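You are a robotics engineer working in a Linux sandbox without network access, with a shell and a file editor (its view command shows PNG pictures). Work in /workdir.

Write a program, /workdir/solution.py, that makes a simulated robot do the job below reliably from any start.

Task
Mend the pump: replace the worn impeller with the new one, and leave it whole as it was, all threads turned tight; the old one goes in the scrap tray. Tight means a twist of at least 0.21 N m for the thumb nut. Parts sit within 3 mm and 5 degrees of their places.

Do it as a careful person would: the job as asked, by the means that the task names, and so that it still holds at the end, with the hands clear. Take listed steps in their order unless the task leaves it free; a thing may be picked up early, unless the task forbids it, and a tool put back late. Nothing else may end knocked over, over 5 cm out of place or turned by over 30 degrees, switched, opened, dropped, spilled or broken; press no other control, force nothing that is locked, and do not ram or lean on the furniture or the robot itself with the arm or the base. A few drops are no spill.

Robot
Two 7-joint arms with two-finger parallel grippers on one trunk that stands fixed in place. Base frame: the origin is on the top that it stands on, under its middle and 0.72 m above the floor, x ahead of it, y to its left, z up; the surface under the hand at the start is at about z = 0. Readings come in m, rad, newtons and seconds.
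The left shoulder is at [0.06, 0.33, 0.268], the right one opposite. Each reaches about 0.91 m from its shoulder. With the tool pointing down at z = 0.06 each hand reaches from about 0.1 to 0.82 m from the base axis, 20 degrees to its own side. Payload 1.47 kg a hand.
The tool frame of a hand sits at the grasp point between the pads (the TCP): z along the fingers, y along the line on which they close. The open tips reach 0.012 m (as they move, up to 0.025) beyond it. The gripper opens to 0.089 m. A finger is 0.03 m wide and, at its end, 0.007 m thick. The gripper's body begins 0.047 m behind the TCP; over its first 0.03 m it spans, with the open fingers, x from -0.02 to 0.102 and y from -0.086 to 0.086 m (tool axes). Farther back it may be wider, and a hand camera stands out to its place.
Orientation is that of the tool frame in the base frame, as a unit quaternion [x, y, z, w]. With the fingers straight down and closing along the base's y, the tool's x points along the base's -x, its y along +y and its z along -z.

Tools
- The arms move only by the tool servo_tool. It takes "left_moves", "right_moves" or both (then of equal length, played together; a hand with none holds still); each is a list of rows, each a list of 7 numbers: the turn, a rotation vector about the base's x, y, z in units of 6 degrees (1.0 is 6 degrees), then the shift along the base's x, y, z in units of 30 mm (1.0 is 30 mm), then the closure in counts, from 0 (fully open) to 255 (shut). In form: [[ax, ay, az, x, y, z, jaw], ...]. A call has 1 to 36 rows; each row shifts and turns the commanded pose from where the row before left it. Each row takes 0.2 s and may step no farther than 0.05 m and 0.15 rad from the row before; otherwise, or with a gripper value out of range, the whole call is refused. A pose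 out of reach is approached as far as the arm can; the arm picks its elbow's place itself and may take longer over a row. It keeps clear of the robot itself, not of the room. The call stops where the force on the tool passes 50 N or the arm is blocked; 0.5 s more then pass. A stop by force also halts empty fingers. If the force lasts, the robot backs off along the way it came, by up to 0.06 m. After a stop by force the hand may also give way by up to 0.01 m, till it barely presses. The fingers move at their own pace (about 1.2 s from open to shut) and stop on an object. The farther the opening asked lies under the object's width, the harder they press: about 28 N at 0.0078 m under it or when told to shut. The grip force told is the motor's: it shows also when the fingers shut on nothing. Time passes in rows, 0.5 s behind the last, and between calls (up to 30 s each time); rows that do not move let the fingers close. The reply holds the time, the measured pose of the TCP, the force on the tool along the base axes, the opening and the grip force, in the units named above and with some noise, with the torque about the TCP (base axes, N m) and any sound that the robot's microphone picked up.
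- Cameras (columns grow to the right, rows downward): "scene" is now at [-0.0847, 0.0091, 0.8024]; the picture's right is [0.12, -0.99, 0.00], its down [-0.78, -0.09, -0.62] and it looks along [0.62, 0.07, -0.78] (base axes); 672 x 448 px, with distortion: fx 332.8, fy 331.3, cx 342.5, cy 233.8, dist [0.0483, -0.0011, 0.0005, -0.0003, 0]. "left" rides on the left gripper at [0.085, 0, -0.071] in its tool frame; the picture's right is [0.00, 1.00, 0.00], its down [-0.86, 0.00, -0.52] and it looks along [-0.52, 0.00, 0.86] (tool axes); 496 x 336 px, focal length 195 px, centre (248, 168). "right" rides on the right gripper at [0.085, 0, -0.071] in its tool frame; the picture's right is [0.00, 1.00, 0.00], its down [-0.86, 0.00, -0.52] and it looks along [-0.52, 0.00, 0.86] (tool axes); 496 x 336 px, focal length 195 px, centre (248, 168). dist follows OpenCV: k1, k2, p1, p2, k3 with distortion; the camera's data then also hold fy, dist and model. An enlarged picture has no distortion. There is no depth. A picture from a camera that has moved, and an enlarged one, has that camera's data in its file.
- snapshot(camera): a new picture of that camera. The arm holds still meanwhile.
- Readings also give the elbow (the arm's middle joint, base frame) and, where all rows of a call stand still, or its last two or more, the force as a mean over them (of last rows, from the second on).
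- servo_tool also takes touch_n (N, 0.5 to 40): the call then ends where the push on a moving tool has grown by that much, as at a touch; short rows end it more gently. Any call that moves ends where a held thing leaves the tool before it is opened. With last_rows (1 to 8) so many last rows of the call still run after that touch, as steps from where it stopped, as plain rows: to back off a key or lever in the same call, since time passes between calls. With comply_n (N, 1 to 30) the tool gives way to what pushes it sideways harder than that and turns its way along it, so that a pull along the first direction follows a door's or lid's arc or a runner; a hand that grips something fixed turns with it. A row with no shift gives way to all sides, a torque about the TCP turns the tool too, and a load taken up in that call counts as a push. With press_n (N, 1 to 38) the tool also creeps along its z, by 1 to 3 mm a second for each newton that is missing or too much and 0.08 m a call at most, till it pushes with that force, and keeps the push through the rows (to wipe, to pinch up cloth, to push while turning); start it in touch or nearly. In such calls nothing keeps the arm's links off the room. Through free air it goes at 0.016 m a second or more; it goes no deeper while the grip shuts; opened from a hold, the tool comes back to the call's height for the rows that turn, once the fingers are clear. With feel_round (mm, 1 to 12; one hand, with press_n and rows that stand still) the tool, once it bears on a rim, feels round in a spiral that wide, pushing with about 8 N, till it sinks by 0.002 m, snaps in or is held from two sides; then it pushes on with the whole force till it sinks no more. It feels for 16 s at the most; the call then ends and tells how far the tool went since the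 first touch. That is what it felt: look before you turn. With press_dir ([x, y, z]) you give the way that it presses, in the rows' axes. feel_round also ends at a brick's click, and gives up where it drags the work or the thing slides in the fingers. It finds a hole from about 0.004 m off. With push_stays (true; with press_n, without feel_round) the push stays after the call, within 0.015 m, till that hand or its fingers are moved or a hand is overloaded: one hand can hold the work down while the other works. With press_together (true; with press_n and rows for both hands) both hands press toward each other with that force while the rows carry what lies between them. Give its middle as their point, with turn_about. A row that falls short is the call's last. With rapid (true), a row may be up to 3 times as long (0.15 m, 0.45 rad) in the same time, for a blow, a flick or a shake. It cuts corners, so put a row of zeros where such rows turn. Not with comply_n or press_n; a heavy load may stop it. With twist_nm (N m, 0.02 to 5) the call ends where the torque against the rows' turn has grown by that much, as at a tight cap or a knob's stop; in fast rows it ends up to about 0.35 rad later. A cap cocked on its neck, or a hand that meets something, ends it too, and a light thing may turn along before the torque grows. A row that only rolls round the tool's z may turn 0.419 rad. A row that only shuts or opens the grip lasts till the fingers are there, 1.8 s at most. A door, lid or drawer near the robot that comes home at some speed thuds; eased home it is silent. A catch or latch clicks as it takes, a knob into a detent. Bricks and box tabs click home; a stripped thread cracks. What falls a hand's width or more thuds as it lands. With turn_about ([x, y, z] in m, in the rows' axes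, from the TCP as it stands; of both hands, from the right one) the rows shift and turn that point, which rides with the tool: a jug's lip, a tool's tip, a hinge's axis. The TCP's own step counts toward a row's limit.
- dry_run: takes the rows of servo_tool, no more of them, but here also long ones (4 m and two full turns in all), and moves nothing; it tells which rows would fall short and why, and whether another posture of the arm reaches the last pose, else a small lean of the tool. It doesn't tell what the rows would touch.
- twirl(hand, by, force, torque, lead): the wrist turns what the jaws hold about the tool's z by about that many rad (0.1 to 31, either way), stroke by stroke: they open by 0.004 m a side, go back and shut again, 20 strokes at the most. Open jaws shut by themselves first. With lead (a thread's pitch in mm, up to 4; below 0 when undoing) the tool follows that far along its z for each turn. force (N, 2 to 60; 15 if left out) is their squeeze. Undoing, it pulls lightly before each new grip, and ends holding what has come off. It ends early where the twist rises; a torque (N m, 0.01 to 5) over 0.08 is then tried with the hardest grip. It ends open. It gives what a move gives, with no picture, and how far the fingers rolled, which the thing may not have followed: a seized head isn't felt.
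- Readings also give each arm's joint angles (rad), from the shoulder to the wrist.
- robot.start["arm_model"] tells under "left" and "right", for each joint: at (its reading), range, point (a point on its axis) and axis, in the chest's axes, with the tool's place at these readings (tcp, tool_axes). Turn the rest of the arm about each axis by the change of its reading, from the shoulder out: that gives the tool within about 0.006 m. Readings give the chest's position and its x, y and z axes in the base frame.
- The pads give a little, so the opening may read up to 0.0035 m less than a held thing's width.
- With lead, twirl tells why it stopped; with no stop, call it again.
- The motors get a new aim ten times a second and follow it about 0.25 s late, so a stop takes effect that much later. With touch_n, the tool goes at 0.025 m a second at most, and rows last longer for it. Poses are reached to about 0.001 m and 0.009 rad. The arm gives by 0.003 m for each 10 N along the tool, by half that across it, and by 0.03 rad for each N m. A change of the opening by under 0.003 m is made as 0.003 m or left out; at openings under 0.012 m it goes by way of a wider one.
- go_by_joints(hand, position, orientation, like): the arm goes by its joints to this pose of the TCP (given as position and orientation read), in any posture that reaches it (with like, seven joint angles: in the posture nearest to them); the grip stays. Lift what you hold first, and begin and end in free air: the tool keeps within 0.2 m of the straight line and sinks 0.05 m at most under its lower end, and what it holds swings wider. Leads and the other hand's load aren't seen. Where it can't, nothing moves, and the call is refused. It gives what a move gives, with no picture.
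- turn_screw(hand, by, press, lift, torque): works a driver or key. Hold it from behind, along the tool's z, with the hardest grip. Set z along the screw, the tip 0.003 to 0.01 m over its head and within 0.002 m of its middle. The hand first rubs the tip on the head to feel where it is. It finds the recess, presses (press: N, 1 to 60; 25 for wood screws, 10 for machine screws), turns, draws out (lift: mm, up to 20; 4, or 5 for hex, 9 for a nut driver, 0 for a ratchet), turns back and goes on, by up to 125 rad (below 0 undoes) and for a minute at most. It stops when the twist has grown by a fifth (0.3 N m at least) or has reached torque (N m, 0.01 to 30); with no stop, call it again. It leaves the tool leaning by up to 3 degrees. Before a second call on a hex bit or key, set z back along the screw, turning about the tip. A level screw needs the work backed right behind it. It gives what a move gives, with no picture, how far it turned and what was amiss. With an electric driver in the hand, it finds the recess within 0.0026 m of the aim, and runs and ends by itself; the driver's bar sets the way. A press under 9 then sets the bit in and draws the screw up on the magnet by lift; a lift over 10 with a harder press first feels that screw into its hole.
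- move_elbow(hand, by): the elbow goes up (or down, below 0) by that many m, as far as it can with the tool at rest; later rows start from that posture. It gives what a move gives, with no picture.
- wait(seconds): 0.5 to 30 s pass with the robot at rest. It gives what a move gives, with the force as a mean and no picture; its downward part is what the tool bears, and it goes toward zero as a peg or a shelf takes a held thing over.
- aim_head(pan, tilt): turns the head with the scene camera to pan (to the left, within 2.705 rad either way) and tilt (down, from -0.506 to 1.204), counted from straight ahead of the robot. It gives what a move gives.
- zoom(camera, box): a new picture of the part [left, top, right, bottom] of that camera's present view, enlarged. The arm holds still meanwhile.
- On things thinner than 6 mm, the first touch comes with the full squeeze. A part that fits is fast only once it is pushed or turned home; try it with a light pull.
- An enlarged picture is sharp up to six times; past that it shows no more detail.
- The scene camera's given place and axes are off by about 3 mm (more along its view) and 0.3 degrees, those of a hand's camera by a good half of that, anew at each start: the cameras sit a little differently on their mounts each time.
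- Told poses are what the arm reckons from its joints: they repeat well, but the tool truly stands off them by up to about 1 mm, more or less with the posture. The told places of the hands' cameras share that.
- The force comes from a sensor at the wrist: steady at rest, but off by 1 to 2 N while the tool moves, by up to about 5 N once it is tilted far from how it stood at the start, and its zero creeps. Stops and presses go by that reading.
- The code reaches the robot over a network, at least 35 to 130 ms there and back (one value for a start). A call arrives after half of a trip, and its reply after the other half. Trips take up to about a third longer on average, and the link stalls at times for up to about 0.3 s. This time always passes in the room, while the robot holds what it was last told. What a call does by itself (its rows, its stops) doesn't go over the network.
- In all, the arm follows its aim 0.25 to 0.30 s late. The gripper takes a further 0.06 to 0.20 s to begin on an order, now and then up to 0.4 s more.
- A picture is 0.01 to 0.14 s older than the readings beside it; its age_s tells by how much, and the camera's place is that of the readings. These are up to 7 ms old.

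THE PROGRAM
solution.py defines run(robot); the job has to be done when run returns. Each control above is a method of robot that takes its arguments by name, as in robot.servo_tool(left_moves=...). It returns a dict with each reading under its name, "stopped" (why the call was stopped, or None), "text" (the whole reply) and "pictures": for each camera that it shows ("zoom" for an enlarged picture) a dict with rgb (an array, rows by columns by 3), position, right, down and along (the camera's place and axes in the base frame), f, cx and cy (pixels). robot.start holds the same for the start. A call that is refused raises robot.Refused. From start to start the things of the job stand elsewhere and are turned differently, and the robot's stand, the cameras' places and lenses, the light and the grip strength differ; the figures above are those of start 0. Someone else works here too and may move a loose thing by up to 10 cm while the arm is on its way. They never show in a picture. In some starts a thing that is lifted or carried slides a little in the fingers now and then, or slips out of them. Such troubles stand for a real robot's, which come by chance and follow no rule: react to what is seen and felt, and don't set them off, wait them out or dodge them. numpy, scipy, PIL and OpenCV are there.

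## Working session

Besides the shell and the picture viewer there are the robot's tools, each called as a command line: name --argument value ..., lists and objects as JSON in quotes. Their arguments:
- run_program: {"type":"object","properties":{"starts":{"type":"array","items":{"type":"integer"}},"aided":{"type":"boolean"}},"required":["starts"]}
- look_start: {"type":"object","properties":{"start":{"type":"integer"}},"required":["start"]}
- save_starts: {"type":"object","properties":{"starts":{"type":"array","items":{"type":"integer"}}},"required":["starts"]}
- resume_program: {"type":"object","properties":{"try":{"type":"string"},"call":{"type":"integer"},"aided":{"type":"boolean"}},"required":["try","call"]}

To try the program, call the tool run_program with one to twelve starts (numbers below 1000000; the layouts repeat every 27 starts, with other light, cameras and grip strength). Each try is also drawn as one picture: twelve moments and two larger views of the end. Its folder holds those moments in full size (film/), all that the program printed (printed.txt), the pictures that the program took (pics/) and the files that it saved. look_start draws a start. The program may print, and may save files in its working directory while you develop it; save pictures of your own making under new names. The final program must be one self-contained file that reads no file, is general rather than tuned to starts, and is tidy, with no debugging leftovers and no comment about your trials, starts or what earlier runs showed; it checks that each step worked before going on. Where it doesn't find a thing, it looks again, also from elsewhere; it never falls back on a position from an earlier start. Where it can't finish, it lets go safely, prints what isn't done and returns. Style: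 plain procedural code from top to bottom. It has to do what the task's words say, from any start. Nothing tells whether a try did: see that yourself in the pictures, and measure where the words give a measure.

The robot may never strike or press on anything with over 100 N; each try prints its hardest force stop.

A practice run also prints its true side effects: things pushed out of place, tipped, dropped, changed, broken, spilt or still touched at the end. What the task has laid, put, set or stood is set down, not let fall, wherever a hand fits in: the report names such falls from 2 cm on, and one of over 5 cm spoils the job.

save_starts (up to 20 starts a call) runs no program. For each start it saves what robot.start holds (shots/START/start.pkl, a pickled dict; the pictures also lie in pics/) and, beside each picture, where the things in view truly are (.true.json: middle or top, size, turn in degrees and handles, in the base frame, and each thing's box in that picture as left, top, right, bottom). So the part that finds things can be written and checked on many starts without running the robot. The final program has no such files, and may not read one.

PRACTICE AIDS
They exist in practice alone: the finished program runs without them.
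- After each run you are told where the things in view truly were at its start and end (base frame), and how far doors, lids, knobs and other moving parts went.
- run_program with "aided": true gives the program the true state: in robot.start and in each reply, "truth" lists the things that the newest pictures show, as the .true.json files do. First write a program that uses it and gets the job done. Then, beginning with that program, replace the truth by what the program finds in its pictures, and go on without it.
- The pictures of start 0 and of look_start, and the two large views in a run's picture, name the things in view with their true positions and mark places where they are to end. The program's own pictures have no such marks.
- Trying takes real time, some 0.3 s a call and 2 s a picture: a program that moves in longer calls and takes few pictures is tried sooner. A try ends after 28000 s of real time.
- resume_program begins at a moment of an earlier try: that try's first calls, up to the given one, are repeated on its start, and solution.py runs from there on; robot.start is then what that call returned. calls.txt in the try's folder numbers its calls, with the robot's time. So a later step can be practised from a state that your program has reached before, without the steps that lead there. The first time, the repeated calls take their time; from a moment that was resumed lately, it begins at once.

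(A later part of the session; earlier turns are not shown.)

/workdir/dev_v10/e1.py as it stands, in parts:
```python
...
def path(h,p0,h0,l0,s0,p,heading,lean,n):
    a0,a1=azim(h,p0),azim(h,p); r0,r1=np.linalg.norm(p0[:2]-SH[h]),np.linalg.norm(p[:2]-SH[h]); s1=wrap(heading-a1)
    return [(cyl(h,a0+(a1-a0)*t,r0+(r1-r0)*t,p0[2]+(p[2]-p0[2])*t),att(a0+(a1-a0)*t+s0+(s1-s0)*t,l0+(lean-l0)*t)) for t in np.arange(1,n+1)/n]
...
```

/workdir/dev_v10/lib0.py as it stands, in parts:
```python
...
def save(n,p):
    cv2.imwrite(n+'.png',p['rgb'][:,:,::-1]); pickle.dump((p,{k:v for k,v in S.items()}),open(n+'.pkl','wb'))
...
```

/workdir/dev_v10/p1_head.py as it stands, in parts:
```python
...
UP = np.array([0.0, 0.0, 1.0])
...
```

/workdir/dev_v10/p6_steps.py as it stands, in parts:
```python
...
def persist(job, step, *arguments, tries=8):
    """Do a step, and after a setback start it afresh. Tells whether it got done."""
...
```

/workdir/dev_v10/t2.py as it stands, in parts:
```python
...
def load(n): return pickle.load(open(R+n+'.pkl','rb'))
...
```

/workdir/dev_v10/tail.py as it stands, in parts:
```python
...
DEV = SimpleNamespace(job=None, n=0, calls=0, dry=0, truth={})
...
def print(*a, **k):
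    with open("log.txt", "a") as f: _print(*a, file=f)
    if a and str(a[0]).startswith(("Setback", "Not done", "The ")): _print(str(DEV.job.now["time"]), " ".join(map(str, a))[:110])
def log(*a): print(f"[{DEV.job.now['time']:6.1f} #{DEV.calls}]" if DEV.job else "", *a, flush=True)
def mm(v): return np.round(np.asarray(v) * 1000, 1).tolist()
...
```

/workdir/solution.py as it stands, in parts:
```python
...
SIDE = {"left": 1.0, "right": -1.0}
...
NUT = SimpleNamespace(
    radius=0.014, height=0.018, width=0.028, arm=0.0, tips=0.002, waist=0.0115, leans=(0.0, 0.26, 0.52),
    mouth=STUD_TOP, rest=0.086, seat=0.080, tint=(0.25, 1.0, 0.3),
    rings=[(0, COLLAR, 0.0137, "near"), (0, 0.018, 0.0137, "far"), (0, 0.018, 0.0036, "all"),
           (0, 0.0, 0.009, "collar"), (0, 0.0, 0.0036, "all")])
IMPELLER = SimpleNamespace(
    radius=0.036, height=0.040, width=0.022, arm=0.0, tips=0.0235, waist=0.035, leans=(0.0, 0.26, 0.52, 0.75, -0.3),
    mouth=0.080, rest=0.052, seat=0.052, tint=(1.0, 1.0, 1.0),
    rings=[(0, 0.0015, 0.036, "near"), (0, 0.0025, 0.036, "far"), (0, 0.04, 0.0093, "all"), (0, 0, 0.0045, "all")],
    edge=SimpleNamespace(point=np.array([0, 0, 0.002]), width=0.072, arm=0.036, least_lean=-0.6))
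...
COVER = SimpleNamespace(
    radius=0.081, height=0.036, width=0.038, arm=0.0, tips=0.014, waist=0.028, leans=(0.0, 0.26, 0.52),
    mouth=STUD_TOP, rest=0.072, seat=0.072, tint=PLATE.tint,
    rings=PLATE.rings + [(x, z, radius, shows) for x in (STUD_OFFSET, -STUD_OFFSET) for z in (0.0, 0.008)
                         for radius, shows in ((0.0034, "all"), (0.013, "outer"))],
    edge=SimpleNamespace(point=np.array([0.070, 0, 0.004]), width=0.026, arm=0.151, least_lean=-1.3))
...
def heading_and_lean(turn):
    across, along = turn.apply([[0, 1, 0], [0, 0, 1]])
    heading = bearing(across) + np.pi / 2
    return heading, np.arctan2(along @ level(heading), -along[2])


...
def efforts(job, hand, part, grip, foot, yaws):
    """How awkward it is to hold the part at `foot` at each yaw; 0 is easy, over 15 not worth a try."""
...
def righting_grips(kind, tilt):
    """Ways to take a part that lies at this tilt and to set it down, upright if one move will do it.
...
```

View /tmp/s783a.png

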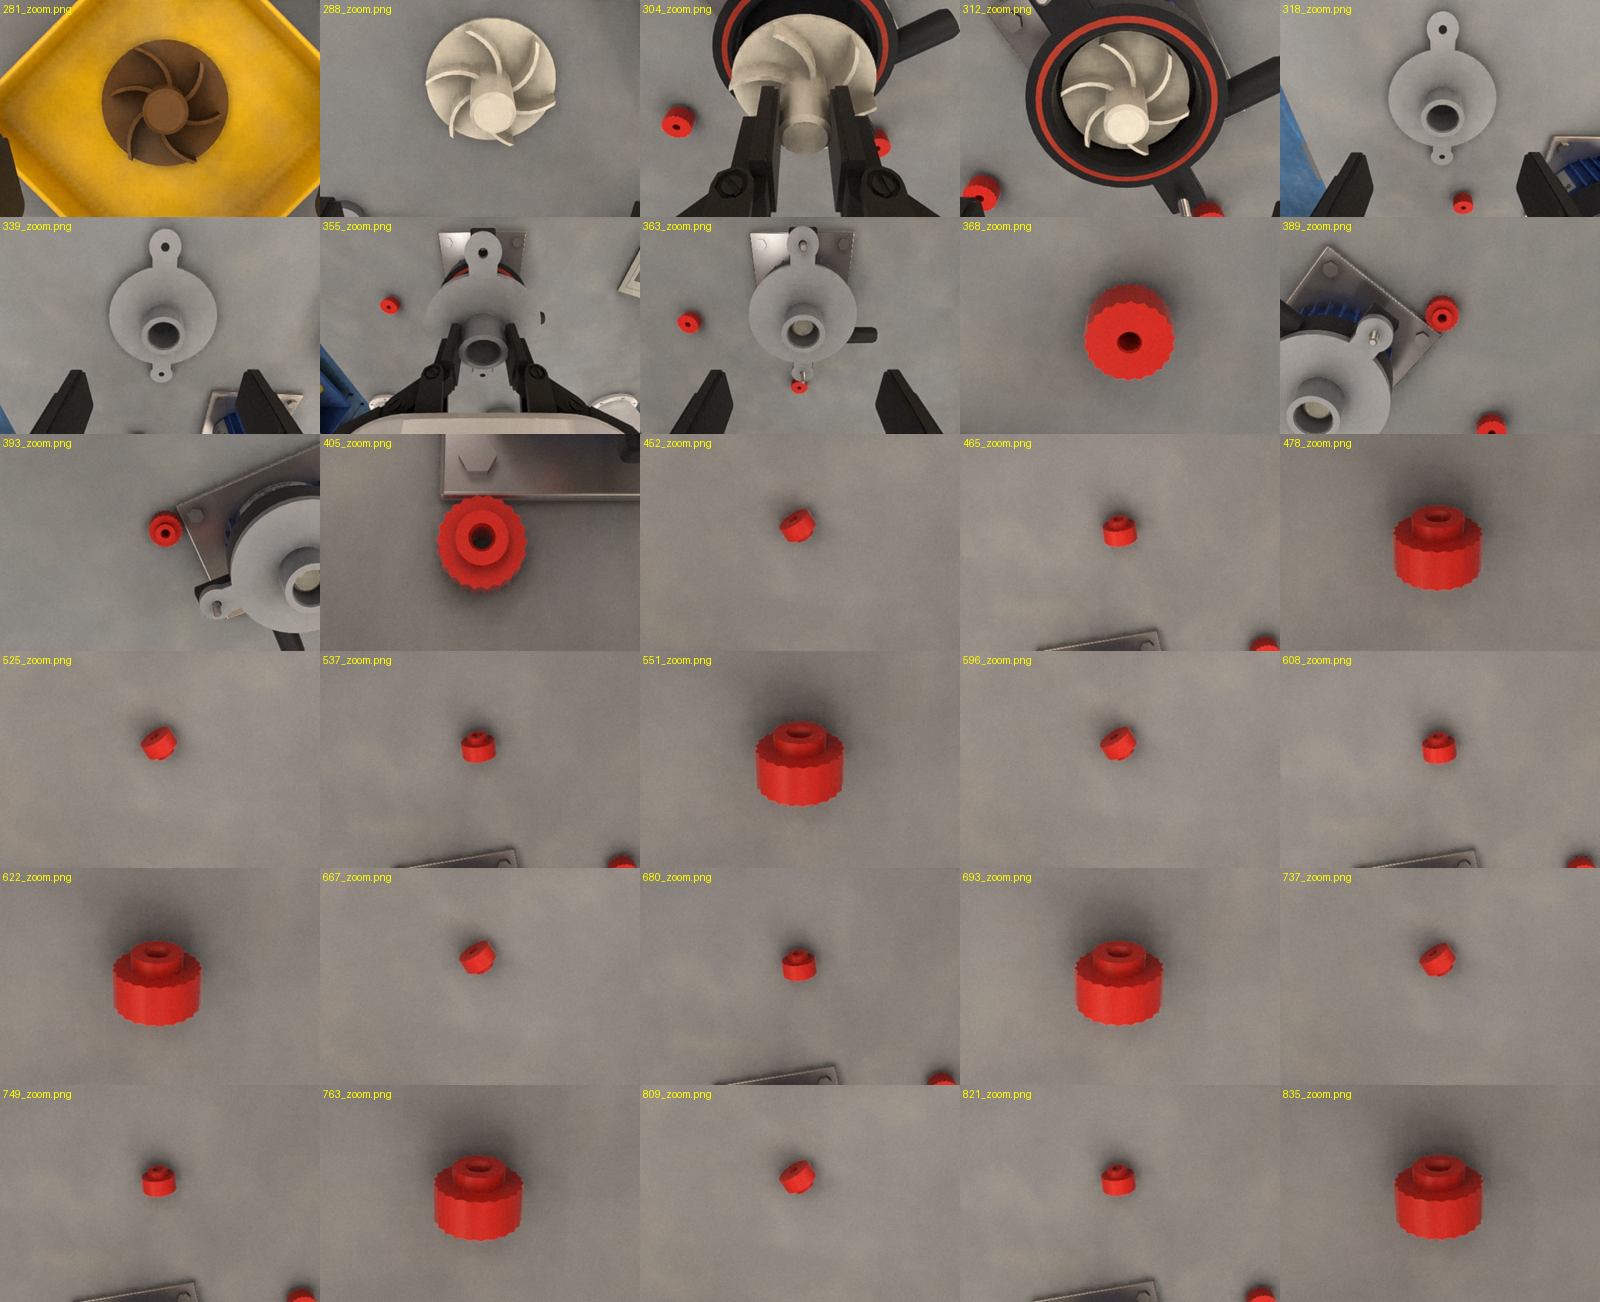

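View /tmp/s808.png

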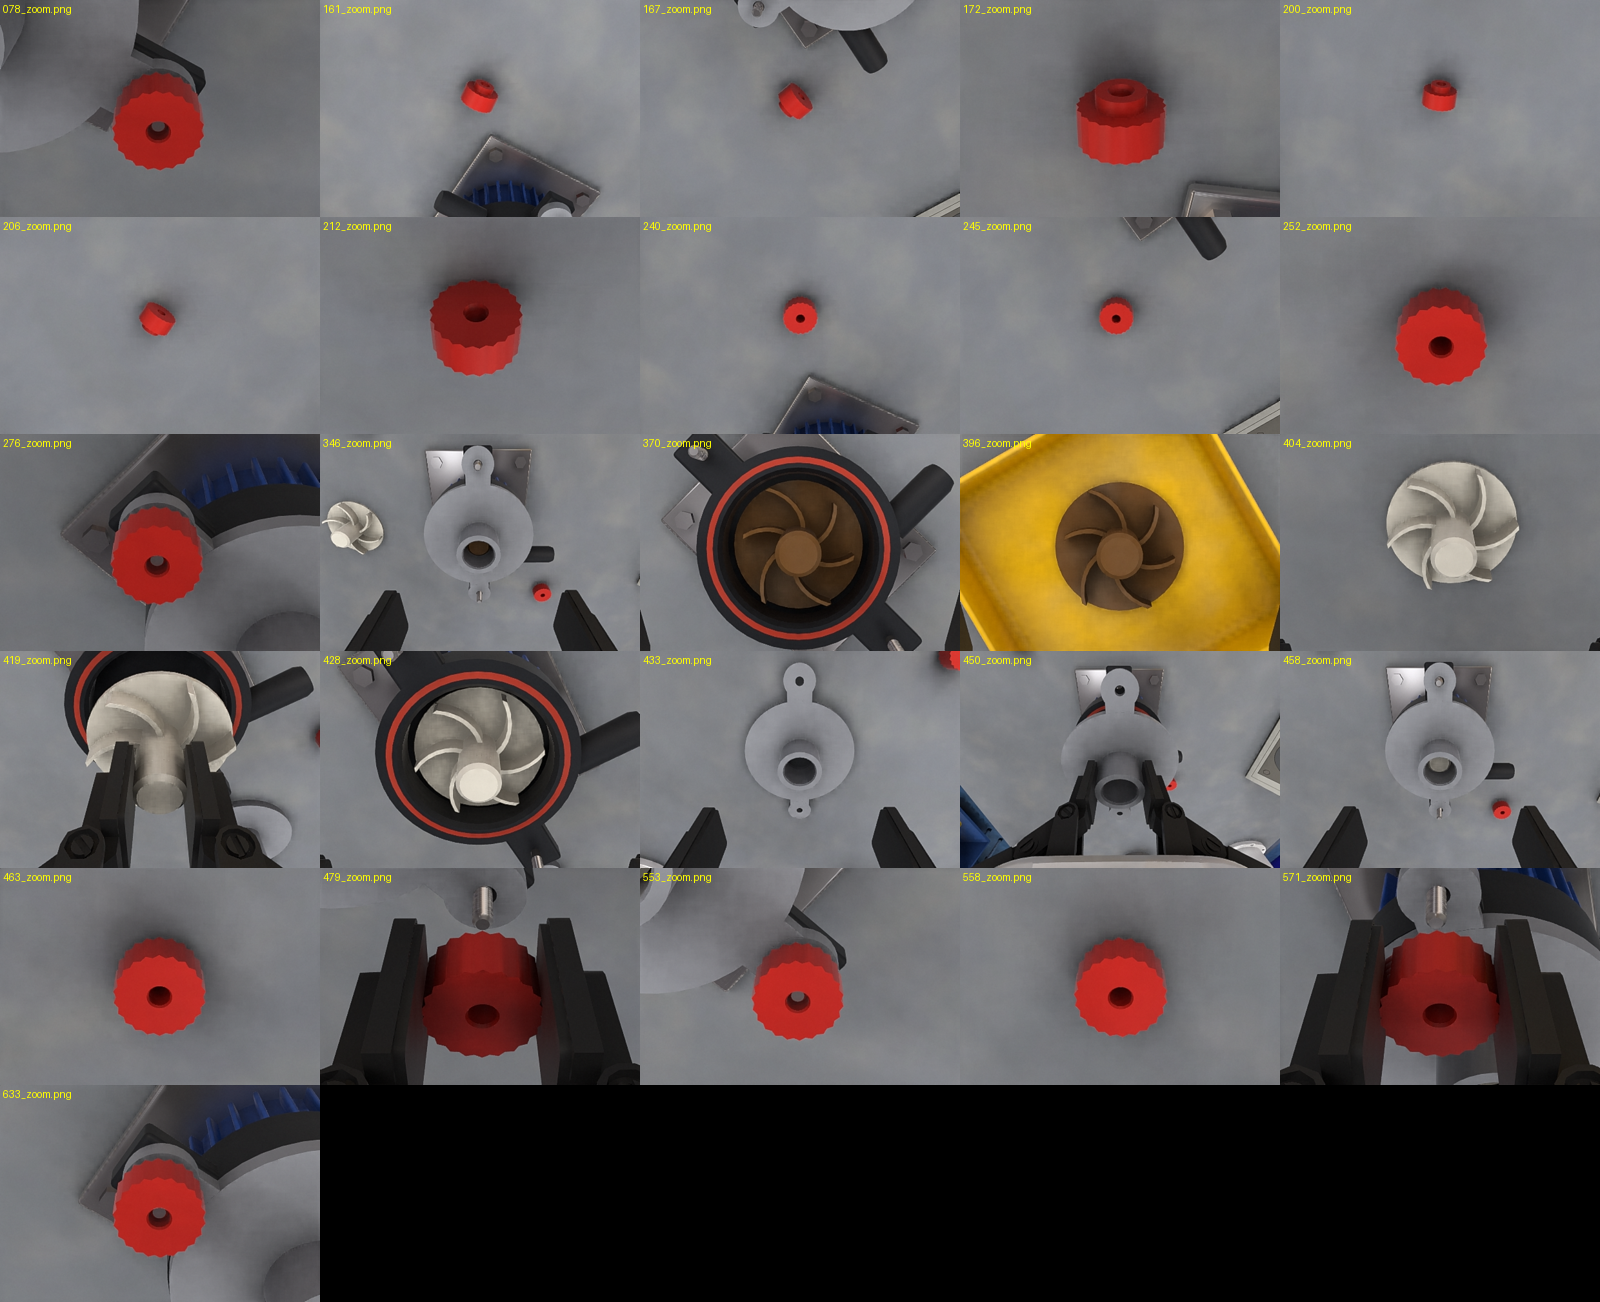

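```bash
cd /workdir && cat dev/tail.py && cat dev/mkres.py && cat dev/build.sh && cat dev/ed.py && for n in 452 465 478 1011 1047 1607 1631 1664; do python3 -c "
import json,sys,numpy as np
d=json.load(open('runs/063_start783/pics/${n}_zoom.json'));print($n,{k:(np.round(v,3).tolist() if isinstance(v,(list,float)) else v) for k,v in d.items() if k in('position','along','down','right')})"; done
```

```text
# ======== development logging ========
import pickle, time, traceback
np.set_printoptions(precision=4, suppress=True, linewidth=170)
DEV = SimpleNamespace(job=None, n=0, calls=0, dry=0, truth={})
_print = print
def print(*a, **k):
    with open("log.txt", "a") as f: _print(*a, file=f)
    if a and str(a[0]).startswith(("Setback", "Not done", "The ")): _print(str(DEV.job.now["time"]), " ".join(map(str, a))[:110])
def log(*a): print(f"[{DEV.job.now['time']:6.1f} #{DEV.calls}]" if DEV.job else "", *a, flush=True)
def mm(v): return np.round(np.asarray(v) * 1000, 1).tolist()
def true_of(part, near):
    t = DEV.job.now.get("truth")
    if not t: return None
    t = t["things"] if isinstance(t, dict) else t
    c = [x for x in t if x["name"] == getattr(part, "name", "pump cover")]
    if not c: return None
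    x = min(c, key=lambda x: np.linalg.norm(np.array(x["centre"]) - near))
    return x
def versus(part, at, turn=None):
    h = part.kind.height / 2 * (turn.apply(UP) if turn is not None else UP)
    x = true_of(part, at + h)
    return "" if x is None else f"err {mm(at + h - x['centre'])} true tilt {x.get('tilt')} yaw {x['yaw']}"
_call = call
def call(job, control, **k):
    DEV.job = job; DEV.calls += 1
    before, t0 = np.array(job.now[k.get("hand", "left") + "_elbow"]), job.now["time"]
    r = _call(job, control, **k)
    if control == "dry_run":
        DEV.dry += 1
        if "would fall short" in r["text"] and DEV.dry < 400: print("      dry:", r["text"].split("would fall short")[1][:110].replace("\n", " "))
    elif control == "move_elbow":
        h = k["hand"]
        if r["stopped"] or np.linalg.norm(np.array(r[h + "_elbow"]) - before) > 0.02: log("   elbow", h, mm(before), "->", mm(r[h + "_elbow"]), f"{r['time'] - t0:.1f}s", r["stopped"])
    elif control == "twirl": log("twirl", k["torque"], " | ".join(l for l in r["text"].split("\n") if not l.startswith(("time", "left_", "right_", "chest", "head")))[:330])
    elif control == "servo_tool":
        h = "left" if "left_moves" in k else "right"
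        odd = [l for l in r["text"].split("\n") if not l.startswith(("time", "left_", "right_", "chest", "head", "stopped", "truth", "stops so far", "left j", "right j")) and "asked" not in l and l.strip()]
        if r["stopped"] or odd or np.linalg.norm(r[h + "_contact_force"]) > 8:
            log("   stop" if r["stopped"] else "   note", {a: b for a, b in k.items() if "moves" not in a}, "" if "asked" in str(r["stopped"]) else r["stopped"], mm(r[h + "_position"]), r[h + "_contact_force"], r[h + "_moment"][2], r[h + "_gripper_width"], " ".join(odd)[:200])
    return r
def keep_view(view, tag, kind=None, fit=None):
    DEV.n += 1
    im = (cv2.cvtColor(view.lab, cv2.COLOR_Lab2BGR) * 255).round().clip(0, 255).astype(np.uint8)
    raw = {k: v for k, v in vars(view).items() if k not in ("lab", "hidden")}
    pickle.dump((raw, cv2.imencode(".png", im)[1], {k: v for k, v in DEV.job.now.items() if k != "pictures"}, DEV.job.hand, fit and (fit.at, fit.turn.as_quat())), open(f"v{DEV.n:03d}_{tag}.pkl", "wb"))
    if fit is not None:
        p, _ = outline(kind, fit.turn.inv().apply(view.at - fit.at), 64)
        for q in project(view, fit.at + fit.turn.apply(p)): cv2.circle(im, (int(q[0] * 8), int(q[1] * 8)), 7, (0, 255, 0), -1, cv2.LINE_AA, 3)
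    cv2.imwrite(f"v{DEV.n:03d}_{tag}.jpg", im)
    return f"v{DEV.n:03d}"
_fit_resting = fit_resting
def fit_resting(view, kind, at, turn, span):
    f = _fit_resting(view, kind, at, turn, span)
    part = next((p for p in DEV.job.parts if p.kind is kind and (kind is not IMPELLER or apart(p.at, at) < 0.05)), None)
    log("  look", part.name if part else "pump", keep_view(view, "stand", kind, f), "at", mm(f.at), "moved", mm(f.at - at)[:2], f"share {f.share:.2f}", versus(part, f.at, f.turn) if part else "")
    return f
_fit_lying = fit_lying
def fit_lying(job, views, part, around):
    t = time.process_time(); f = _fit_lying(job, views, part, around)
    names = [keep_view(remounted(v, f.mount) if f else v, "lying", part.kind, f) for v in views]
    pickle.dump((part.name, around, {k: v for k, v in vars(job).items() if k not in ("robot", "now")}, f and f.mount), open(f"{names[0]}_case.pk", "wb"))
    log("  lying", part.name, names, f"cpu {time.process_time() - t:.0f}", f and (mm(f.at), f"tilt {np.degrees(tilt_of(f.turn)):.0f} share {f.share:.2f}", versus(part, f.at, f.turn)))
    return f
_fit_held = fit_held
def fit_held(view, part, at, turn):
    f = _fit_held(view, part, at, turn)
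    log("  held", part.name, keep_view(view, "held", part.kind, f), "slid", mm(turn.inv().apply(f.at - at)), np.degrees((turn.inv() * f.turn).as_rotvec()).round(1)[1:], f"share {f.share:.2f}", versus(part, f.at, f.turn))
    return f
_fit_outline = fit_outline
def fit_outline(views, kind, at, turn, freedom, mount_freedom=np.zeros(6)):
    f = _fit_outline(views, kind, at, turn, freedom, mount_freedom)
    if mount_freedom[3]: log("  calibrated", mm(f.mount), "at", mm(f.at), f"yaw {np.degrees(bearing(f.turn.apply([1,0,0]))):.2f} share {f.share:.2f}")
    elif freedom[0] == 0.0005: log("  seated?", keep_view(views[0], "seat", kind, f), mm(f.at), f"share {f.share:.2f}")
    return f
_snapshot = snapshot
def snapshot(job, camera):
    v = _snapshot(job, camera); log("  snapshot", camera, keep_view(v, camera)); return v
def traced(name, show):
    inner = globals()[name]
    def outer(*a, **k):
        r = inner(*a, **k); log(" ", name, show(r, *a)); return r
    globals()[name] = outer
traced("choose_grasp", lambda r, job, part, goal: (part.name, r and (r[0], np.round(heading_and_lean(upright(r[2]) * r[1][1]), 2).tolist())))
#traced("roll_range", lambda r, job, hand: (np.round(r, 2).tolist(), "J7", spin_joint(job, hand), "spin", round(present_stance(job, hand)[3], 2)))
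traced("spot_tray", lambda r, *a: (round(r[0], 2), r[1] is not None and mm(r[1])))
traced("choose_righting", lambda r, job, part, lying: (r[0], "heading %.2f leans %.2f %.2f end %.2f" % (r[2], heading_and_lean(r[3][1])[1], heading_and_lean(r[4][1])[1], r[5])))
traced("spot_part", lambda r, job, view, part, *a: (part.name, round(float(r[0]), 2), r[1] is not None and mm(r[1])))
traced("let_go", lambda r, job, hand, part: (part.name, mm(part.at)))
traced("push_on", lambda r, job, hand, part, yaw: (part.name, "off seat", mm(held_at(job, hand, part)[0] - part.seat), job.now[hand + "_contact_force"]))
_persist = persist
def persist(job, step, *a, **k):
    DEV.job = job
    pickle.dump({k: v for k, v in vars(job).items() if k not in ("robot", "now")}, open(f"job_{DEV.calls}.pkl", "wb"))
    log("==", step.__name__, *[getattr(p, "name", p) for p in a], "dry runs", DEV.dry)
    return _persist(job, step, *a, **k)

_recover = recover
def recover(job):
    t = job.now.get("truth")
    for x in t or []:
        if x["name"] in ("thumb nut", "pump cover", "new impeller", "worn impeller"): log("   true", x["name"], x["centre"], "tilt", x["tilt"], x["foot_top_z"])
    return _recover(job)
traced("choose_drag", lambda r, job, part, top: (r[0], mm(top), np.round(heading_and_lean(r[1][1]), 2).tolist(), mm(r[2])))
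"""usage: mkres.py runs/NNN_startS CALL body.py  -> dev/res.py (override of run; body defines experiment(job))"""
import sys, base64, zlib
run, n, body = sys.argv[1:4]
blob = base64.b64encode(zlib.compress(open(f"/workdir/{run}/job_{n}.pkl", "rb").read())).decode()
open("/workdir/dev/res.py", "w").write(f'''
import base64, zlib
def run(robot):
    job = SimpleNamespace(**pickle.loads(zlib.decompress(base64.b64decode("{blob}"))))
    job.robot, job.now = robot, dict(robot.start)
    for p in job.parts: p.kind = NUT if "nut" in p.name else COVER if "cover" in p.name else IMPELLER; p.pinch = p.kind
    DEV.job, DEV.calls = job, {n}
    experiment(job)
''' + open(body).read())
#!/bin/sh
cd /workdir; cat dev/p[1-6]_*.py > solution.py
[ "$1" = final ] || cat dev/tail.py $2 >> solution.py
python3 -c "import solution"; rm -rf __pycache__; wc -l solution.py
import re
def sub(f,a,b):
    f='/workdir/dev/'+f; s=open(f).read(); assert s.count(a)==1,(f,a,s.count(a)); open(f,'w').write(s.replace(a,b))
def subdef(f,name,new):
    f='/workdir/dev/'+f; s=open(f).read(); i=s.index('\ndef '+name+'(')+1; j=i+re.search(r'\n\n\n|\n+\Z',s[i:]).start()
    new=new.strip('\n')
    open(f,'w').write(s[:i]+new+s[j:] if new else s[:i]+s[j+3:])
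452 {'position': [0.414, 0.009, 0.419], 'right': [-0.612, -0.791, -0.0], 'down': [-0.676, 0.524, 0.518], 'along': [-0.409, 0.317, -0.856]}
465 {'position': [0.088, 0.16, 0.421], 'right': [0.202, 0.979, 0.0], 'down': [0.838, -0.173, 0.518], 'along': [0.508, -0.104, -0.855]}
478 {'position': [0.181, 0.115, 0.167], 'right': [0.09, 0.996, 0.003], 'down': [0.855, -0.079, 0.513], 'along': [0.511, -0.044, -0.858]}
1011 {'position': [0.18, 0.12, 0.167], 'right': [0.109, 0.994, -0.003], 'down': [0.853, -0.092, 0.514], 'along': [0.51, -0.059, -0.858]}
1047 {'position': [0.18, 0.118, 0.166], 'right': [0.086, 0.996, 0.005], 'down': [0.853, -0.077, 0.516], 'along': [0.515, -0.04, -0.856]}
1607 {'position': [0.179, 0.12, 0.167], 'right': [0.109, 0.994, -0.002], 'down': [0.849, -0.092, 0.52], 'along': [0.516, -0.058, -0.854]}
1631 {'position': [0.086, 0.167, 0.42], 'right': [0.192, 0.981, 0.005], 'down': [0.838, -0.167, 0.519], 'along': [0.51, -0.096, -0.855]}
1664 {'position': [0.31, 0.147, 0.208], 'right': [-0.709, 0.705, -0.001], 'down': [0.609, 0.612, -0.505], 'along': [-0.356, -0.359, -0.863]}
```

```bash
cd /workdir && python3 - <<'E'
import glob,re,os
from PIL import Image,ImageDraw
def sheet(files,out,w=200,h=136,cols=9):
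    rows=(len(files)+cols-1)//cols
    S=Image.new('RGB',(cols*w,rows*h))
    for i,f in enumerate(files):
        im=Image.open(f).convert('RGB').resize((w,h))
        ImageDraw.Draw(im).text((3,3),os.path.basename(f),fill=(255,255,0))
        S.paste(im,((i%cols)*w,(i//cols)*h))
    S.save(out)
key=lambda f:int(os.path.basename(f).split('_')[0])
z=sorted(glob.glob('runs/063_start783/pics/*_zoom.png'),key=key)
sheet(z[43:],'/tmp/s783b.png')
E
```

```text
(no output)
```

View /tmp/s783b.png

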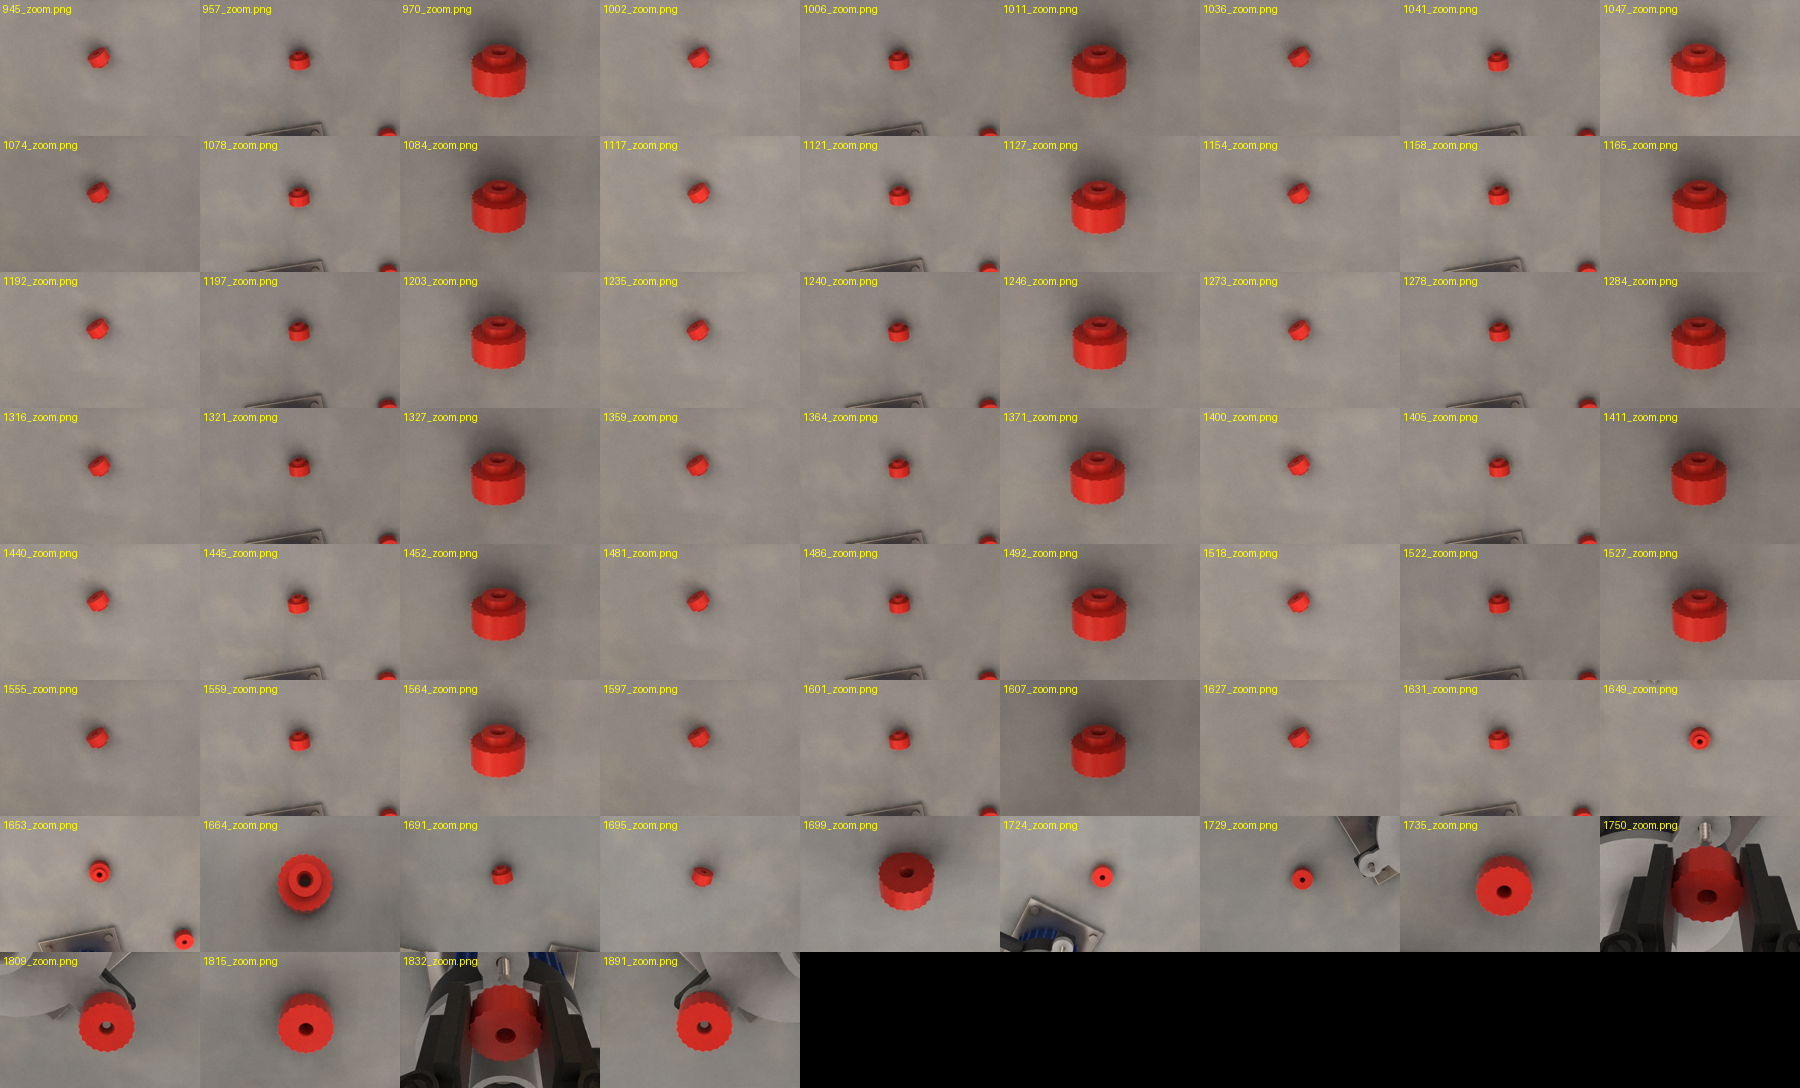

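```bash
cd /workdir && cat > dev/x_loop.py <<'E'

_choose_righting = choose_righting
COUNT = [0]
def choose_righting(job, part, lying):
    COUNT[0] += 1
    pickle.dump(({k: v for k, v in vars(job).items() if k not in ("robot", "now")}, lying.at, lying.turn.as_quat(), job.parts.index(part)), open(f"right_{DEV.calls}.pkl", "wb"))
    pickle.dump({k: v for k, v in vars(job).items() if k not in ("robot", "now")}, open(f"job_{DEV.calls}.pkl", "wb"))
    log("righting from", mm(lying.at), "axis", lying.turn.apply(UP).round(2))
    if COUNT[0] > 3: raise KeyError("enough")
    return _choose_righting(job, part, lying)
E
dev/build.sh x dev/x_loop.py
```

```text
1850 solution.py
```

run_program --starts '[783]'

```text
start 783: the program ran to its end; ended at 751 s after 470 calls; force stops 0; side effects: none; picture: runs/064_start783/film.png
truly, at the start (base frame, m): new impeller middle [0.669, 0.108, 0.02], turned -52.0 degrees; pump cover middle [0.45, 0.06, 0.09], turned 180.0 degrees; thumb nut middle [0.518, 0.06, 0.089], turned 180.0 degrees; thumb nut middle [0.382, 0.06, 0.089], turned 180.0 degrees; worn impeller middle [0.45, 0.06, 0.072], turned 180.0 degrees; scrap top [0.67, -0.06, 0.004], turned 180.0 degrees; leaflet middle [0.646, -0.262, 0.133], turned 180.0 degrees; scrap tray middle [0.67, -0.06, 0.018], turned 180.0 degrees
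truly, at the end (base frame, m): new impeller middle [0.45, 0.06, 0.072], turned -51.0 degrees; pump cover middle [0.45, 0.06, 0.09], turned -180.0 degrees; thumb nut middle [0.518, 0.06, 0.089], turned -141.0 degrees; thumb nut middle [0.382, 0.06, 0.089], turned -2.0 degrees; worn impeller middle [0.676, -0.061, 0.024], turned -176.0 degrees; scrap top [0.67, -0.06, 0.004], turned 180.0 degrees
751.4 The pump is mended.
```

```bash
cd /workdir && ls runs/064_start783/job_*.pkl && grep "==" runs/064_start783/log.txt && ls runs/063_start783/pics | grep -v zoom | grep png | sort -n | head -16 | tr '\n' ' '; sed -n 360,396p runs/063_start783/calls.txt | tr '\n' ';'; grep let_go runs/064_start783/log.txt; for n in 368 389 393 405 1815; do python3 -c "
import json,sys,numpy as np
d=json.load(open('runs/063_start783/pics/${n}_zoom.json'));p=np.array(d['position']);a=np.array(d['along'])+np.array(d['right'])*(d.get('width',496)/2-d['cx'])/d['f']+np.array(d['down'])*(d.get('height',336)/2-d['cy'])/d['f'];print($n,p,p+a*(0.009-p[2])/a[2])"; done
```

```text
runs/064_start783/job_0.pkl
runs/064_start783/job_10.pkl
runs/064_start783/job_125.pkl
runs/064_start783/job_192.pkl
runs/064_start783/job_216.pkl
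runs/064_start783/job_246.pkl
runs/064_start783/job_274.pkl
runs/064_start783/job_30.pkl
runs/064_start783/job_302.pkl
runs/064_start783/job_382.pkl
runs/064_start783/job_463.pkl
runs/064_start783/job_54.pkl
[   0.0 #0] == survey dry runs 0
[  23.5 #10] == measure_pump dry runs 2
[  23.5 #10] == measure_with right dry runs 2
[  46.5 #30] == measure_with left dry runs 7
[  78.1 #54] == set_aside thumb nut dry runs 13
[ 195.6 #125] == set_aside thumb nut dry runs 20
[ 302.1 #192] == set_aside pump cover dry runs 27
[ 335.9 #216] == scrap worn impeller dry runs 30
[ 376.2 #246] == refit new impeller dry runs 34
[ 415.6 #274] == refit pump cover dry runs 38
[ 453.4 #302] == refit thumb nut dry runs 42
[ 597.2 #382] == refit thumb nut dry runs 50
[ 739.8 #463] == withdraw dry runs 58
000_left.png 000_right.png 000_scene.png 013_scene.png 274_left.png 282_left.png 332_left.png 385_left.png 439_right.png 512_right.png 583_right.png 655_right.png 724_right.png 797_right.png 864_right.png 932_right.png 360 552.9 s move_elbow;361 553.9 s wait;362 554.0 s zoom;363 555.6 s servo_tool;364 559.3 s servo_tool;365 560.1 s servo_tool;366 560.9 s servo_tool;367 561.6 s servo_tool;368 564.6 s servo_tool;369 565.3 s servo_tool;370 566.7 s servo_tool;371 567.6 s servo_tool;372 567.7 s dry_run;373 575.4 s servo_tool;374 576.4 s servo_tool;375 576.4 s dry_run;376 576.5 s dry_run;377 576.5 s dry_run;378 583.6 s servo_tool;379 584.6 s move_elbow;380 587.2 s servo_tool;381 589.2 s servo_tool;382 590.4 s servo_tool;383 592.5 s servo_tool;384 593.6 s move_elbow;385 593.6 s dry_run;386 596.0 s servo_tool;387 596.8 s move_elbow;388 600.3 s go_by_joints;389 604.5 s go_by_joints;390 608.7 s go_by_joints;391 612.8 s go_by_joints;392 612.8 s dry_run;393 620.4 s servo_tool;394 620.4 s snapshot;395 621.3 s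 move_elbow;396 621.4 s dry_run;[ 195.6 #125]   let_go ('thumb nut', [295.6, 64.9, 0.2])
[ 302.1 #192]   let_go ('thumb nut', [414.8, 214.1, 0.3])
[ 335.9 #216]   let_go ('pump cover', [566.1, 244.7, 1.4])
[ 373.8 #242]   let_go ('worn impeller', [675.9, -60.6, 4.4])
[ 411.9 #270]   let_go ('new impeller', [448.7, 60.7, 51.6])
[ 449.9 #298]   let_go ('pump cover', [450.1, 60.5, 72.2])
368 [0.2218 0.0242 0.1679] [0.29521323 0.06582153 0.009     ]
389 [ 0.2432 -0.0024  0.4223] [0.36617158 0.11486188 0.009     ]
393 [0.4322 0.2482 0.4216] [0.35360342 0.09635692 0.009     ]
405 [0.3239 0.1072 0.2045] [0.36005957 0.1069069  0.009     ]
1815 [0.5017 0.2166 0.1684] [0.41665378 0.21564177 0.009     ]
```

```bash
cd /workdir && dev/build.sh final >/dev/null && cp solution.py /tmp/sol063.py && cat > /tmp/an.py <<'E'
import sys,pickle,importlib,numpy as np
sys.path.insert(0,'/tmp')
S=importlib.import_module(sys.argv[1]); globals().update(vars(S))
job=SimpleNamespace(**pickle.load(open('/workdir/runs/064_start783/job_302.pkl','rb')))
for p in job.parts: p.kind = NUT if "nut" in p.name else COVER if "cover" in p.name else IMPELLER; p.pinch = p.kind
job.hand='right'; part=job.nuts[0]; part.lost=True
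at=np.array([0.273,0.107,0.014])
for top in np.arange(12)*np.pi/6:
    best={}
    for hand in SIDE:
        for cost,side,take,put,end in righting_grips(NUT,np.pi/2):
            e=efforts(job,hand,part,take,at,np.array([top+side]))[0]
            k=(hand,round(end,1),round(side,1))
            if k not in best or cost+e<best[k][0]: best[k]=(cost+e,e,heading_and_lean(take[1])[1])
    print(f"{top:.2f}", ' | '.join(f"{k[0][0]} end{k[1]} s{k[2]}: {v[0]:.0f} ({v[2]:.2f})" for k,v in best.items() if k[1]<3))
E
python3 /tmp/an.py sol063; rm -rf __pycache__
```

```text
0.00 l end0.0 s0.0: 19 (-0.50) | l end1.6 s0.0: 12 (0.00) | l end0.0 s3.1: 23 (1.07) | l end1.6 s3.1: 10 (0.00) | r end0.0 s0.0: 19 (-0.50) | r end1.6 s0.0: 11 (0.00) | r end0.0 s3.1: 23 (1.07) | r end1.6 s3.1: 10 (0.00)
0.52 l end0.0 s0.0: 3 (-0.50) | l end1.6 s0.0: 10 (0.00) | l end0.0 s3.1: 4 (1.07) | l end1.6 s3.1: 10 (0.00) | r end0.0 s0.0: 3 (-0.50) | r end1.6 s0.0: 9 (0.00) | r end0.0 s3.1: 7 (1.07) | r end1.6 s3.1: 10 (0.00)
1.05 l end0.0 s0.0: 4 (-0.50) | l end1.6 s0.0: 10 (0.00) | l end0.0 s3.1: 4 (1.07) | l end1.6 s3.1: 10 (0.00) | r end0.0 s0.0: 3 (-0.50) | r end1.6 s0.0: 9 (0.00) | r end0.0 s3.1: 28 (1.07) | r end1.6 s3.1: 11 (0.00)
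1.57 l end0.0 s0.0: 7 (-0.50) | l end1.6 s0.0: 11 (0.00) | l end0.0 s3.1: 8 (1.07) | l end1.6 s3.1: 10 (0.00) | r end0.0 s0.0: 3 (-0.50) | r end1.6 s0.0: 9 (0.00) | r end0.0 s3.1: 30 (1.07) | r end1.6 s3.1: 32 (0.00)
2.09 l end0.0 s0.0: 49 (-0.50) | l end1.6 s0.0: 32 (0.00) | l end0.0 s3.1: 51 (1.07) | l end1.6 s3.1: 11 (0.00) | r end0.0 s0.0: 3 (-0.50) | r end1.6 s0.0: 9 (0.00) | r end0.0 s3.1: 25 (1.07) | r end1.6 s3.1: 12 (0.00)
2.62 l end0.0 s0.0: 28 (-0.50) | l end1.6 s0.0: 11 (0.00) | l end0.0 s3.1: 50 (1.07) | l end1.6 s3.1: 12 (0.00) | r end0.0 s0.0: 3 (-0.50) | r end1.6 s0.0: 9 (0.00) | r end0.0 s3.1: 23 (1.07) | r end1.6 s3.1: 12 (0.00)
3.14 l end0.0 s0.0: 5 (-0.50) | l end1.6 s0.0: 10 (0.00) | l end0.0 s3.1: 13 (1.07) | l end1.6 s3.1: 12 (0.00) | r end0.0 s0.0: 3 (-0.50) | r end1.6 s0.0: 10 (0.00) | r end0.0 s3.1: 11 (1.07) | r end1.6 s3.1: 11 (0.00)
3.67 l end0.0 s0.0: 3 (-0.50) | l end1.6 s0.0: 10 (0.00) | l end0.0 s3.1: 31 (1.07) | l end1.6 s3.1: 10 (0.00) | r end0.0 s0.0: 4 (-0.50) | r end1.6 s0.0: 10 (0.00) | r end0.0 s3.1: 32 (1.07) | r end1.6 s3.1: 9 (0.00)
4.19 l end0.0 s0.0: 3 (-0.50) | l end1.6 s0.0: 10 (0.00) | l end0.0 s3.1: 5 (1.07) | l end1.6 s3.1: 10 (0.00) | r end0.0 s0.0: 4 (-0.50) | r end1.6 s0.0: 11 (0.00) | r end0.0 s3.1: 9 (1.07) | r end1.6 s3.1: 9 (0.00)
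4.71 l end0.0 s0.0: 3 (-0.50) | l end1.6 s0.0: 10 (0.00) | l end0.0 s3.1: 5 (1.07) | l end1.6 s3.1: 11 (0.00) | r end0.0 s0.0: 26 (-0.50) | r end1.6 s0.0: 32 (0.00) | r end0.0 s3.1: 7 (1.07) | r end1.6 s3.1: 9 (0.00)
5.24 l end0.0 s0.0: 5 (-0.50) | l end1.6 s0.0: 11 (0.00) | l end0.0 s3.1: 30 (1.07) | l end1.6 s3.1: 32 (0.00) | r end0.0 s0.0: 6 (-0.50) | r end1.6 s0.0: 12 (0.00) | r end0.0 s3.1: 7 (1.07) | r end1.6 s3.1: 9 (0.00)
5.76 l end0.0 s0.0: 22 (-0.50) | l end1.6 s0.0: 12 (0.00) | l end0.0 s3.1: 26 (1.07) | l end1.6 s3.1: 11 (0.00) | r end0.0 s0.0: 22 (-0.50) | r end1.6 s0.0: 12 (0.00) | r end0.0 s3.1: 25 (1.07) | r end1.6 s3.1: 9 (0.00)
```

```bash
cd /workdir && sed -n 418,462p runs/063_start783/calls.txt | tr '\n' ';'; cat > dev/b_loop.py <<'E'
def experiment(job):
    nut = job.nuts[0]
    job.hand, nut.lost, nut.at = "right", True, np.array([0.273, 0.107, 0.0])
    job.jaw["right"] = 0.0
    persist(job, refit, nut, tries=3)
_choose_righting = choose_righting
COUNT = [0]
def choose_righting(job, part, lying):
    COUNT[0] += 1
    log("righting from", mm(lying.at), "axis", lying.turn.apply(UP).round(2), job.hand, np.round(job.now[job.hand + "_joint angles"], 2))
    if COUNT[0] > LIMIT: raise KeyError("enough")
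    return _choose_righting(job, part, lying)
LIMIT = 2
E
python3 dev/mkres.py runs/064_start783 302 dev/b_loop.py && dev/build.sh x dev/res.py
```

```text
418 670.5 s zoom;419 678.9 s move_elbow;420 678.9 s dry_run;421 680.0 s servo_tool;422 680.9 s move_elbow;423 684.3 s go_by_joints;424 688.4 s go_by_joints;425 692.6 s go_by_joints;426 696.7 s go_by_joints;427 696.7 s dry_run;428 699.6 s servo_tool;429 700.5 s move_elbow;430 701.5 s wait;431 701.6 s zoom;432 703.0 s servo_tool;433 705.0 s servo_tool;434 705.7 s servo_tool;435 706.5 s servo_tool;436 707.2 s servo_tool;437 710.2 s servo_tool;438 711.0 s servo_tool;439 711.7 s servo_tool;440 712.5 s servo_tool;441 713.8 s servo_tool;442 714.8 s servo_tool;443 714.8 s dry_run;444 722.6 s servo_tool;445 723.5 s servo_tool;446 723.6 s dry_run;447 725.5 s servo_tool;448 726.4 s move_elbow;449 729.0 s servo_tool;450 731.3 s servo_tool;451 732.4 s servo_tool;452 734.6 s servo_tool;453 735.8 s move_elbow;454 735.8 s dry_run;455 738.3 s servo_tool;456 739.2 s move_elbow;457 742.7 s go_by_joints;458 746.9 s go_by_joints;459 751.1 s go_by_joints;460 755.3 s go_by_joints;461 755.4 s dry_run;462 763.7 s servo_tool;1861 solution.py
```

resume_program --try "063_start783" --call 394

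```text
start 783: the program crashed; ended at 971 s after 171 calls; force stops 0; side effects: none; picture: runs/065_start783/film.png
truly, at the start (base frame, m): new impeller middle [0.669, 0.108, 0.02], turned -52.0 degrees; pump cover middle [0.45, 0.06, 0.09], turned 180.0 degrees; thumb nut middle [0.518, 0.06, 0.089], turned 180.0 degrees; thumb nut middle [0.382, 0.06, 0.089], turned 180.0 degrees; worn impeller middle [0.45, 0.06, 0.072], turned 180.0 degrees; scrap top [0.67, -0.06, 0.004], turned 180.0 degrees; leaflet middle [0.646, -0.262, 0.133], turned 180.0 degrees; scrap tray middle [0.67, -0.06, 0.018], turned 180.0 degrees
truly, at the end (base frame, m): new impeller middle [0.45, 0.06, 0.072], turned -52.0 degrees; pump cover middle [0.451, 0.06, 0.09], turned 180.0 degrees; thumb nut middle [0.416, 0.215, 0.009], turned -122.0 degrees; thumb nut middle [0.263, 0.116, 0.014], turned 84.0 degrees; worn impeller middle [0.676, -0.061, 0.024], turned 180.0 degrees; scrap top [0.67, -0.06, 0.004], turned 180.0 degrees
Traceback (most recent call last):
  File "solution.py", line 1848, in run
    experiment(job)
    ~~~~~~~~~~^^^^^
  File "solution.py", line 1853, in experiment
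    persist(job, refit, nut, tries=3)
    ~~~~~~~^^^^^^^^^^^^^^^^^^^^^^^^^^
  File "solution.py", line 1832, in persist
    return _persist(job, step, *a, **k)
  File "solution.py", line 1693, in persist
    step(job, *arguments)
    ~~~~^^^^^^^^^^^^^^^^^
  File "solution.py", line 1640, in refit
    hand, yaw = carry(job, part, part.seat, part.kind.mouth + 0.015 - part.kind.seat)
                ~~~~~^^^^^^^^^^^^^^^^^^^^^^^^^^^^^^^^^^^^^^^^^^^^^^^^^^^^^^^^^^^^^^^^
  File "solution.py", line 1447, in carry
    hand = pick_up(job, part, goal)
  File "solution.py", line 1362, in pick_up
    retrieve(job, part)
    ~~~~~~~~^^^^^^^^^^^
  File "solution.py", line 1525, in retrieve
    remedy(job, part, found)
    ~~~~~~^^^^^^^^^^^^^^^^^^
  File "solution.py", line 1478, in stand_up
    hand, point, heading, take, put, end = choose_righting(job, part, lying)
                                           ~~~~~~~~~~~~~~~^^^^^^^^^^^^^^^^^^
  File "solution.py", line 1859, in choose_righting
    if COUNT[0] > LIMIT: raise KeyError("enough")
                         ^^^^^^^^^^^^^^^^^^^^^^^^
KeyError: 'enough'
```

```bash
cd /workdir && cut -c1-210 runs/065_start783/log.txt | head -60
```

```text
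[ 620.4 #302] == refit thumb nut dry runs 0
[ 641.5 #313]   snapshot right v001
[ 691.6 #337]   lying thumb nut ['v002', 'v003'] cpu 6 ([254.2, 109.8, 13.7], 'tilt 90 share 0.73', '')
[ 691.6 #337] righting from [254.2, 109.8, 14.0] axis [ 0.99 -0.1   0.  ] right [-1.13 -0.03  2.45  1.66  0.02  1.46 -1.61]
[ 716.0 #346]   choose_righting ('right', 'heading 3.04 leans 0.00 0.00 end 1.57')
[ 720.8 #350]   look thumb nut v004 at [254.9, 109.8, 14.0] moved [0.7, -0.0] share 0.90 
[ 749.2 #367]    stop {'touch_n': 4}  [264.9, 110.7, 27.2] [0.4, 0.1, 0.8] 0.01 0.0273 
[ 752.5 #369]   let_go ('thumb nut', [264.9, 110.6, 0.2])
[ 753.7 #370]    elbow right [71.0, -179.1, 523.9] -> [106.9, -196.2, 530.1] 1.2s None
[ 780.7 #380]   snapshot right v005
[ 830.8 #404]   lying thumb nut ['v006', 'v007'] cpu 5 ([252.9, 114.5, 13.8], 'tilt 90 share 0.73', '')
[ 830.8 #404] righting from [252.9, 114.5, 14.0] axis [ 0.99 -0.1   0.  ] right [-1.17 -0.04  2.5   1.65  0.02  1.45 -1.62]
[ 855.4 #413]   choose_righting ('right', 'heading 3.04 leans 0.00 0.00 end 1.57')
[ 860.3 #417]   look thumb nut v008 at [253.6, 114.5, 14.0] moved [0.7, 0.0] share 0.93 
[ 890.1 #436]    stop {'touch_n': 4}  [264.8, 111.0, 27.6] [0.4, 0.1, 0.4] 0.02 0.0273 
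[ 893.2 #438]   let_go ('thumb nut', [264.8, 111.1, 0.6])
[ 894.4 #439]    elbow right [70.8, -181.2, 525.2] -> [110.1, -198.1, 530.0] 1.2s None
[ 921.4 #449]   snapshot right v009
[ 971.3 #473]   lying thumb nut ['v010', 'v011'] cpu 5 ([253.3, 117.3, 13.8], 'tilt 90 share 0.77', '')
[ 971.3 #473] righting from [253.3, 117.3, 14.0] axis [ 1.   -0.09  0.  ] right [-1.18 -0.05  2.51  1.64  0.03  1.45 -1.62]
```

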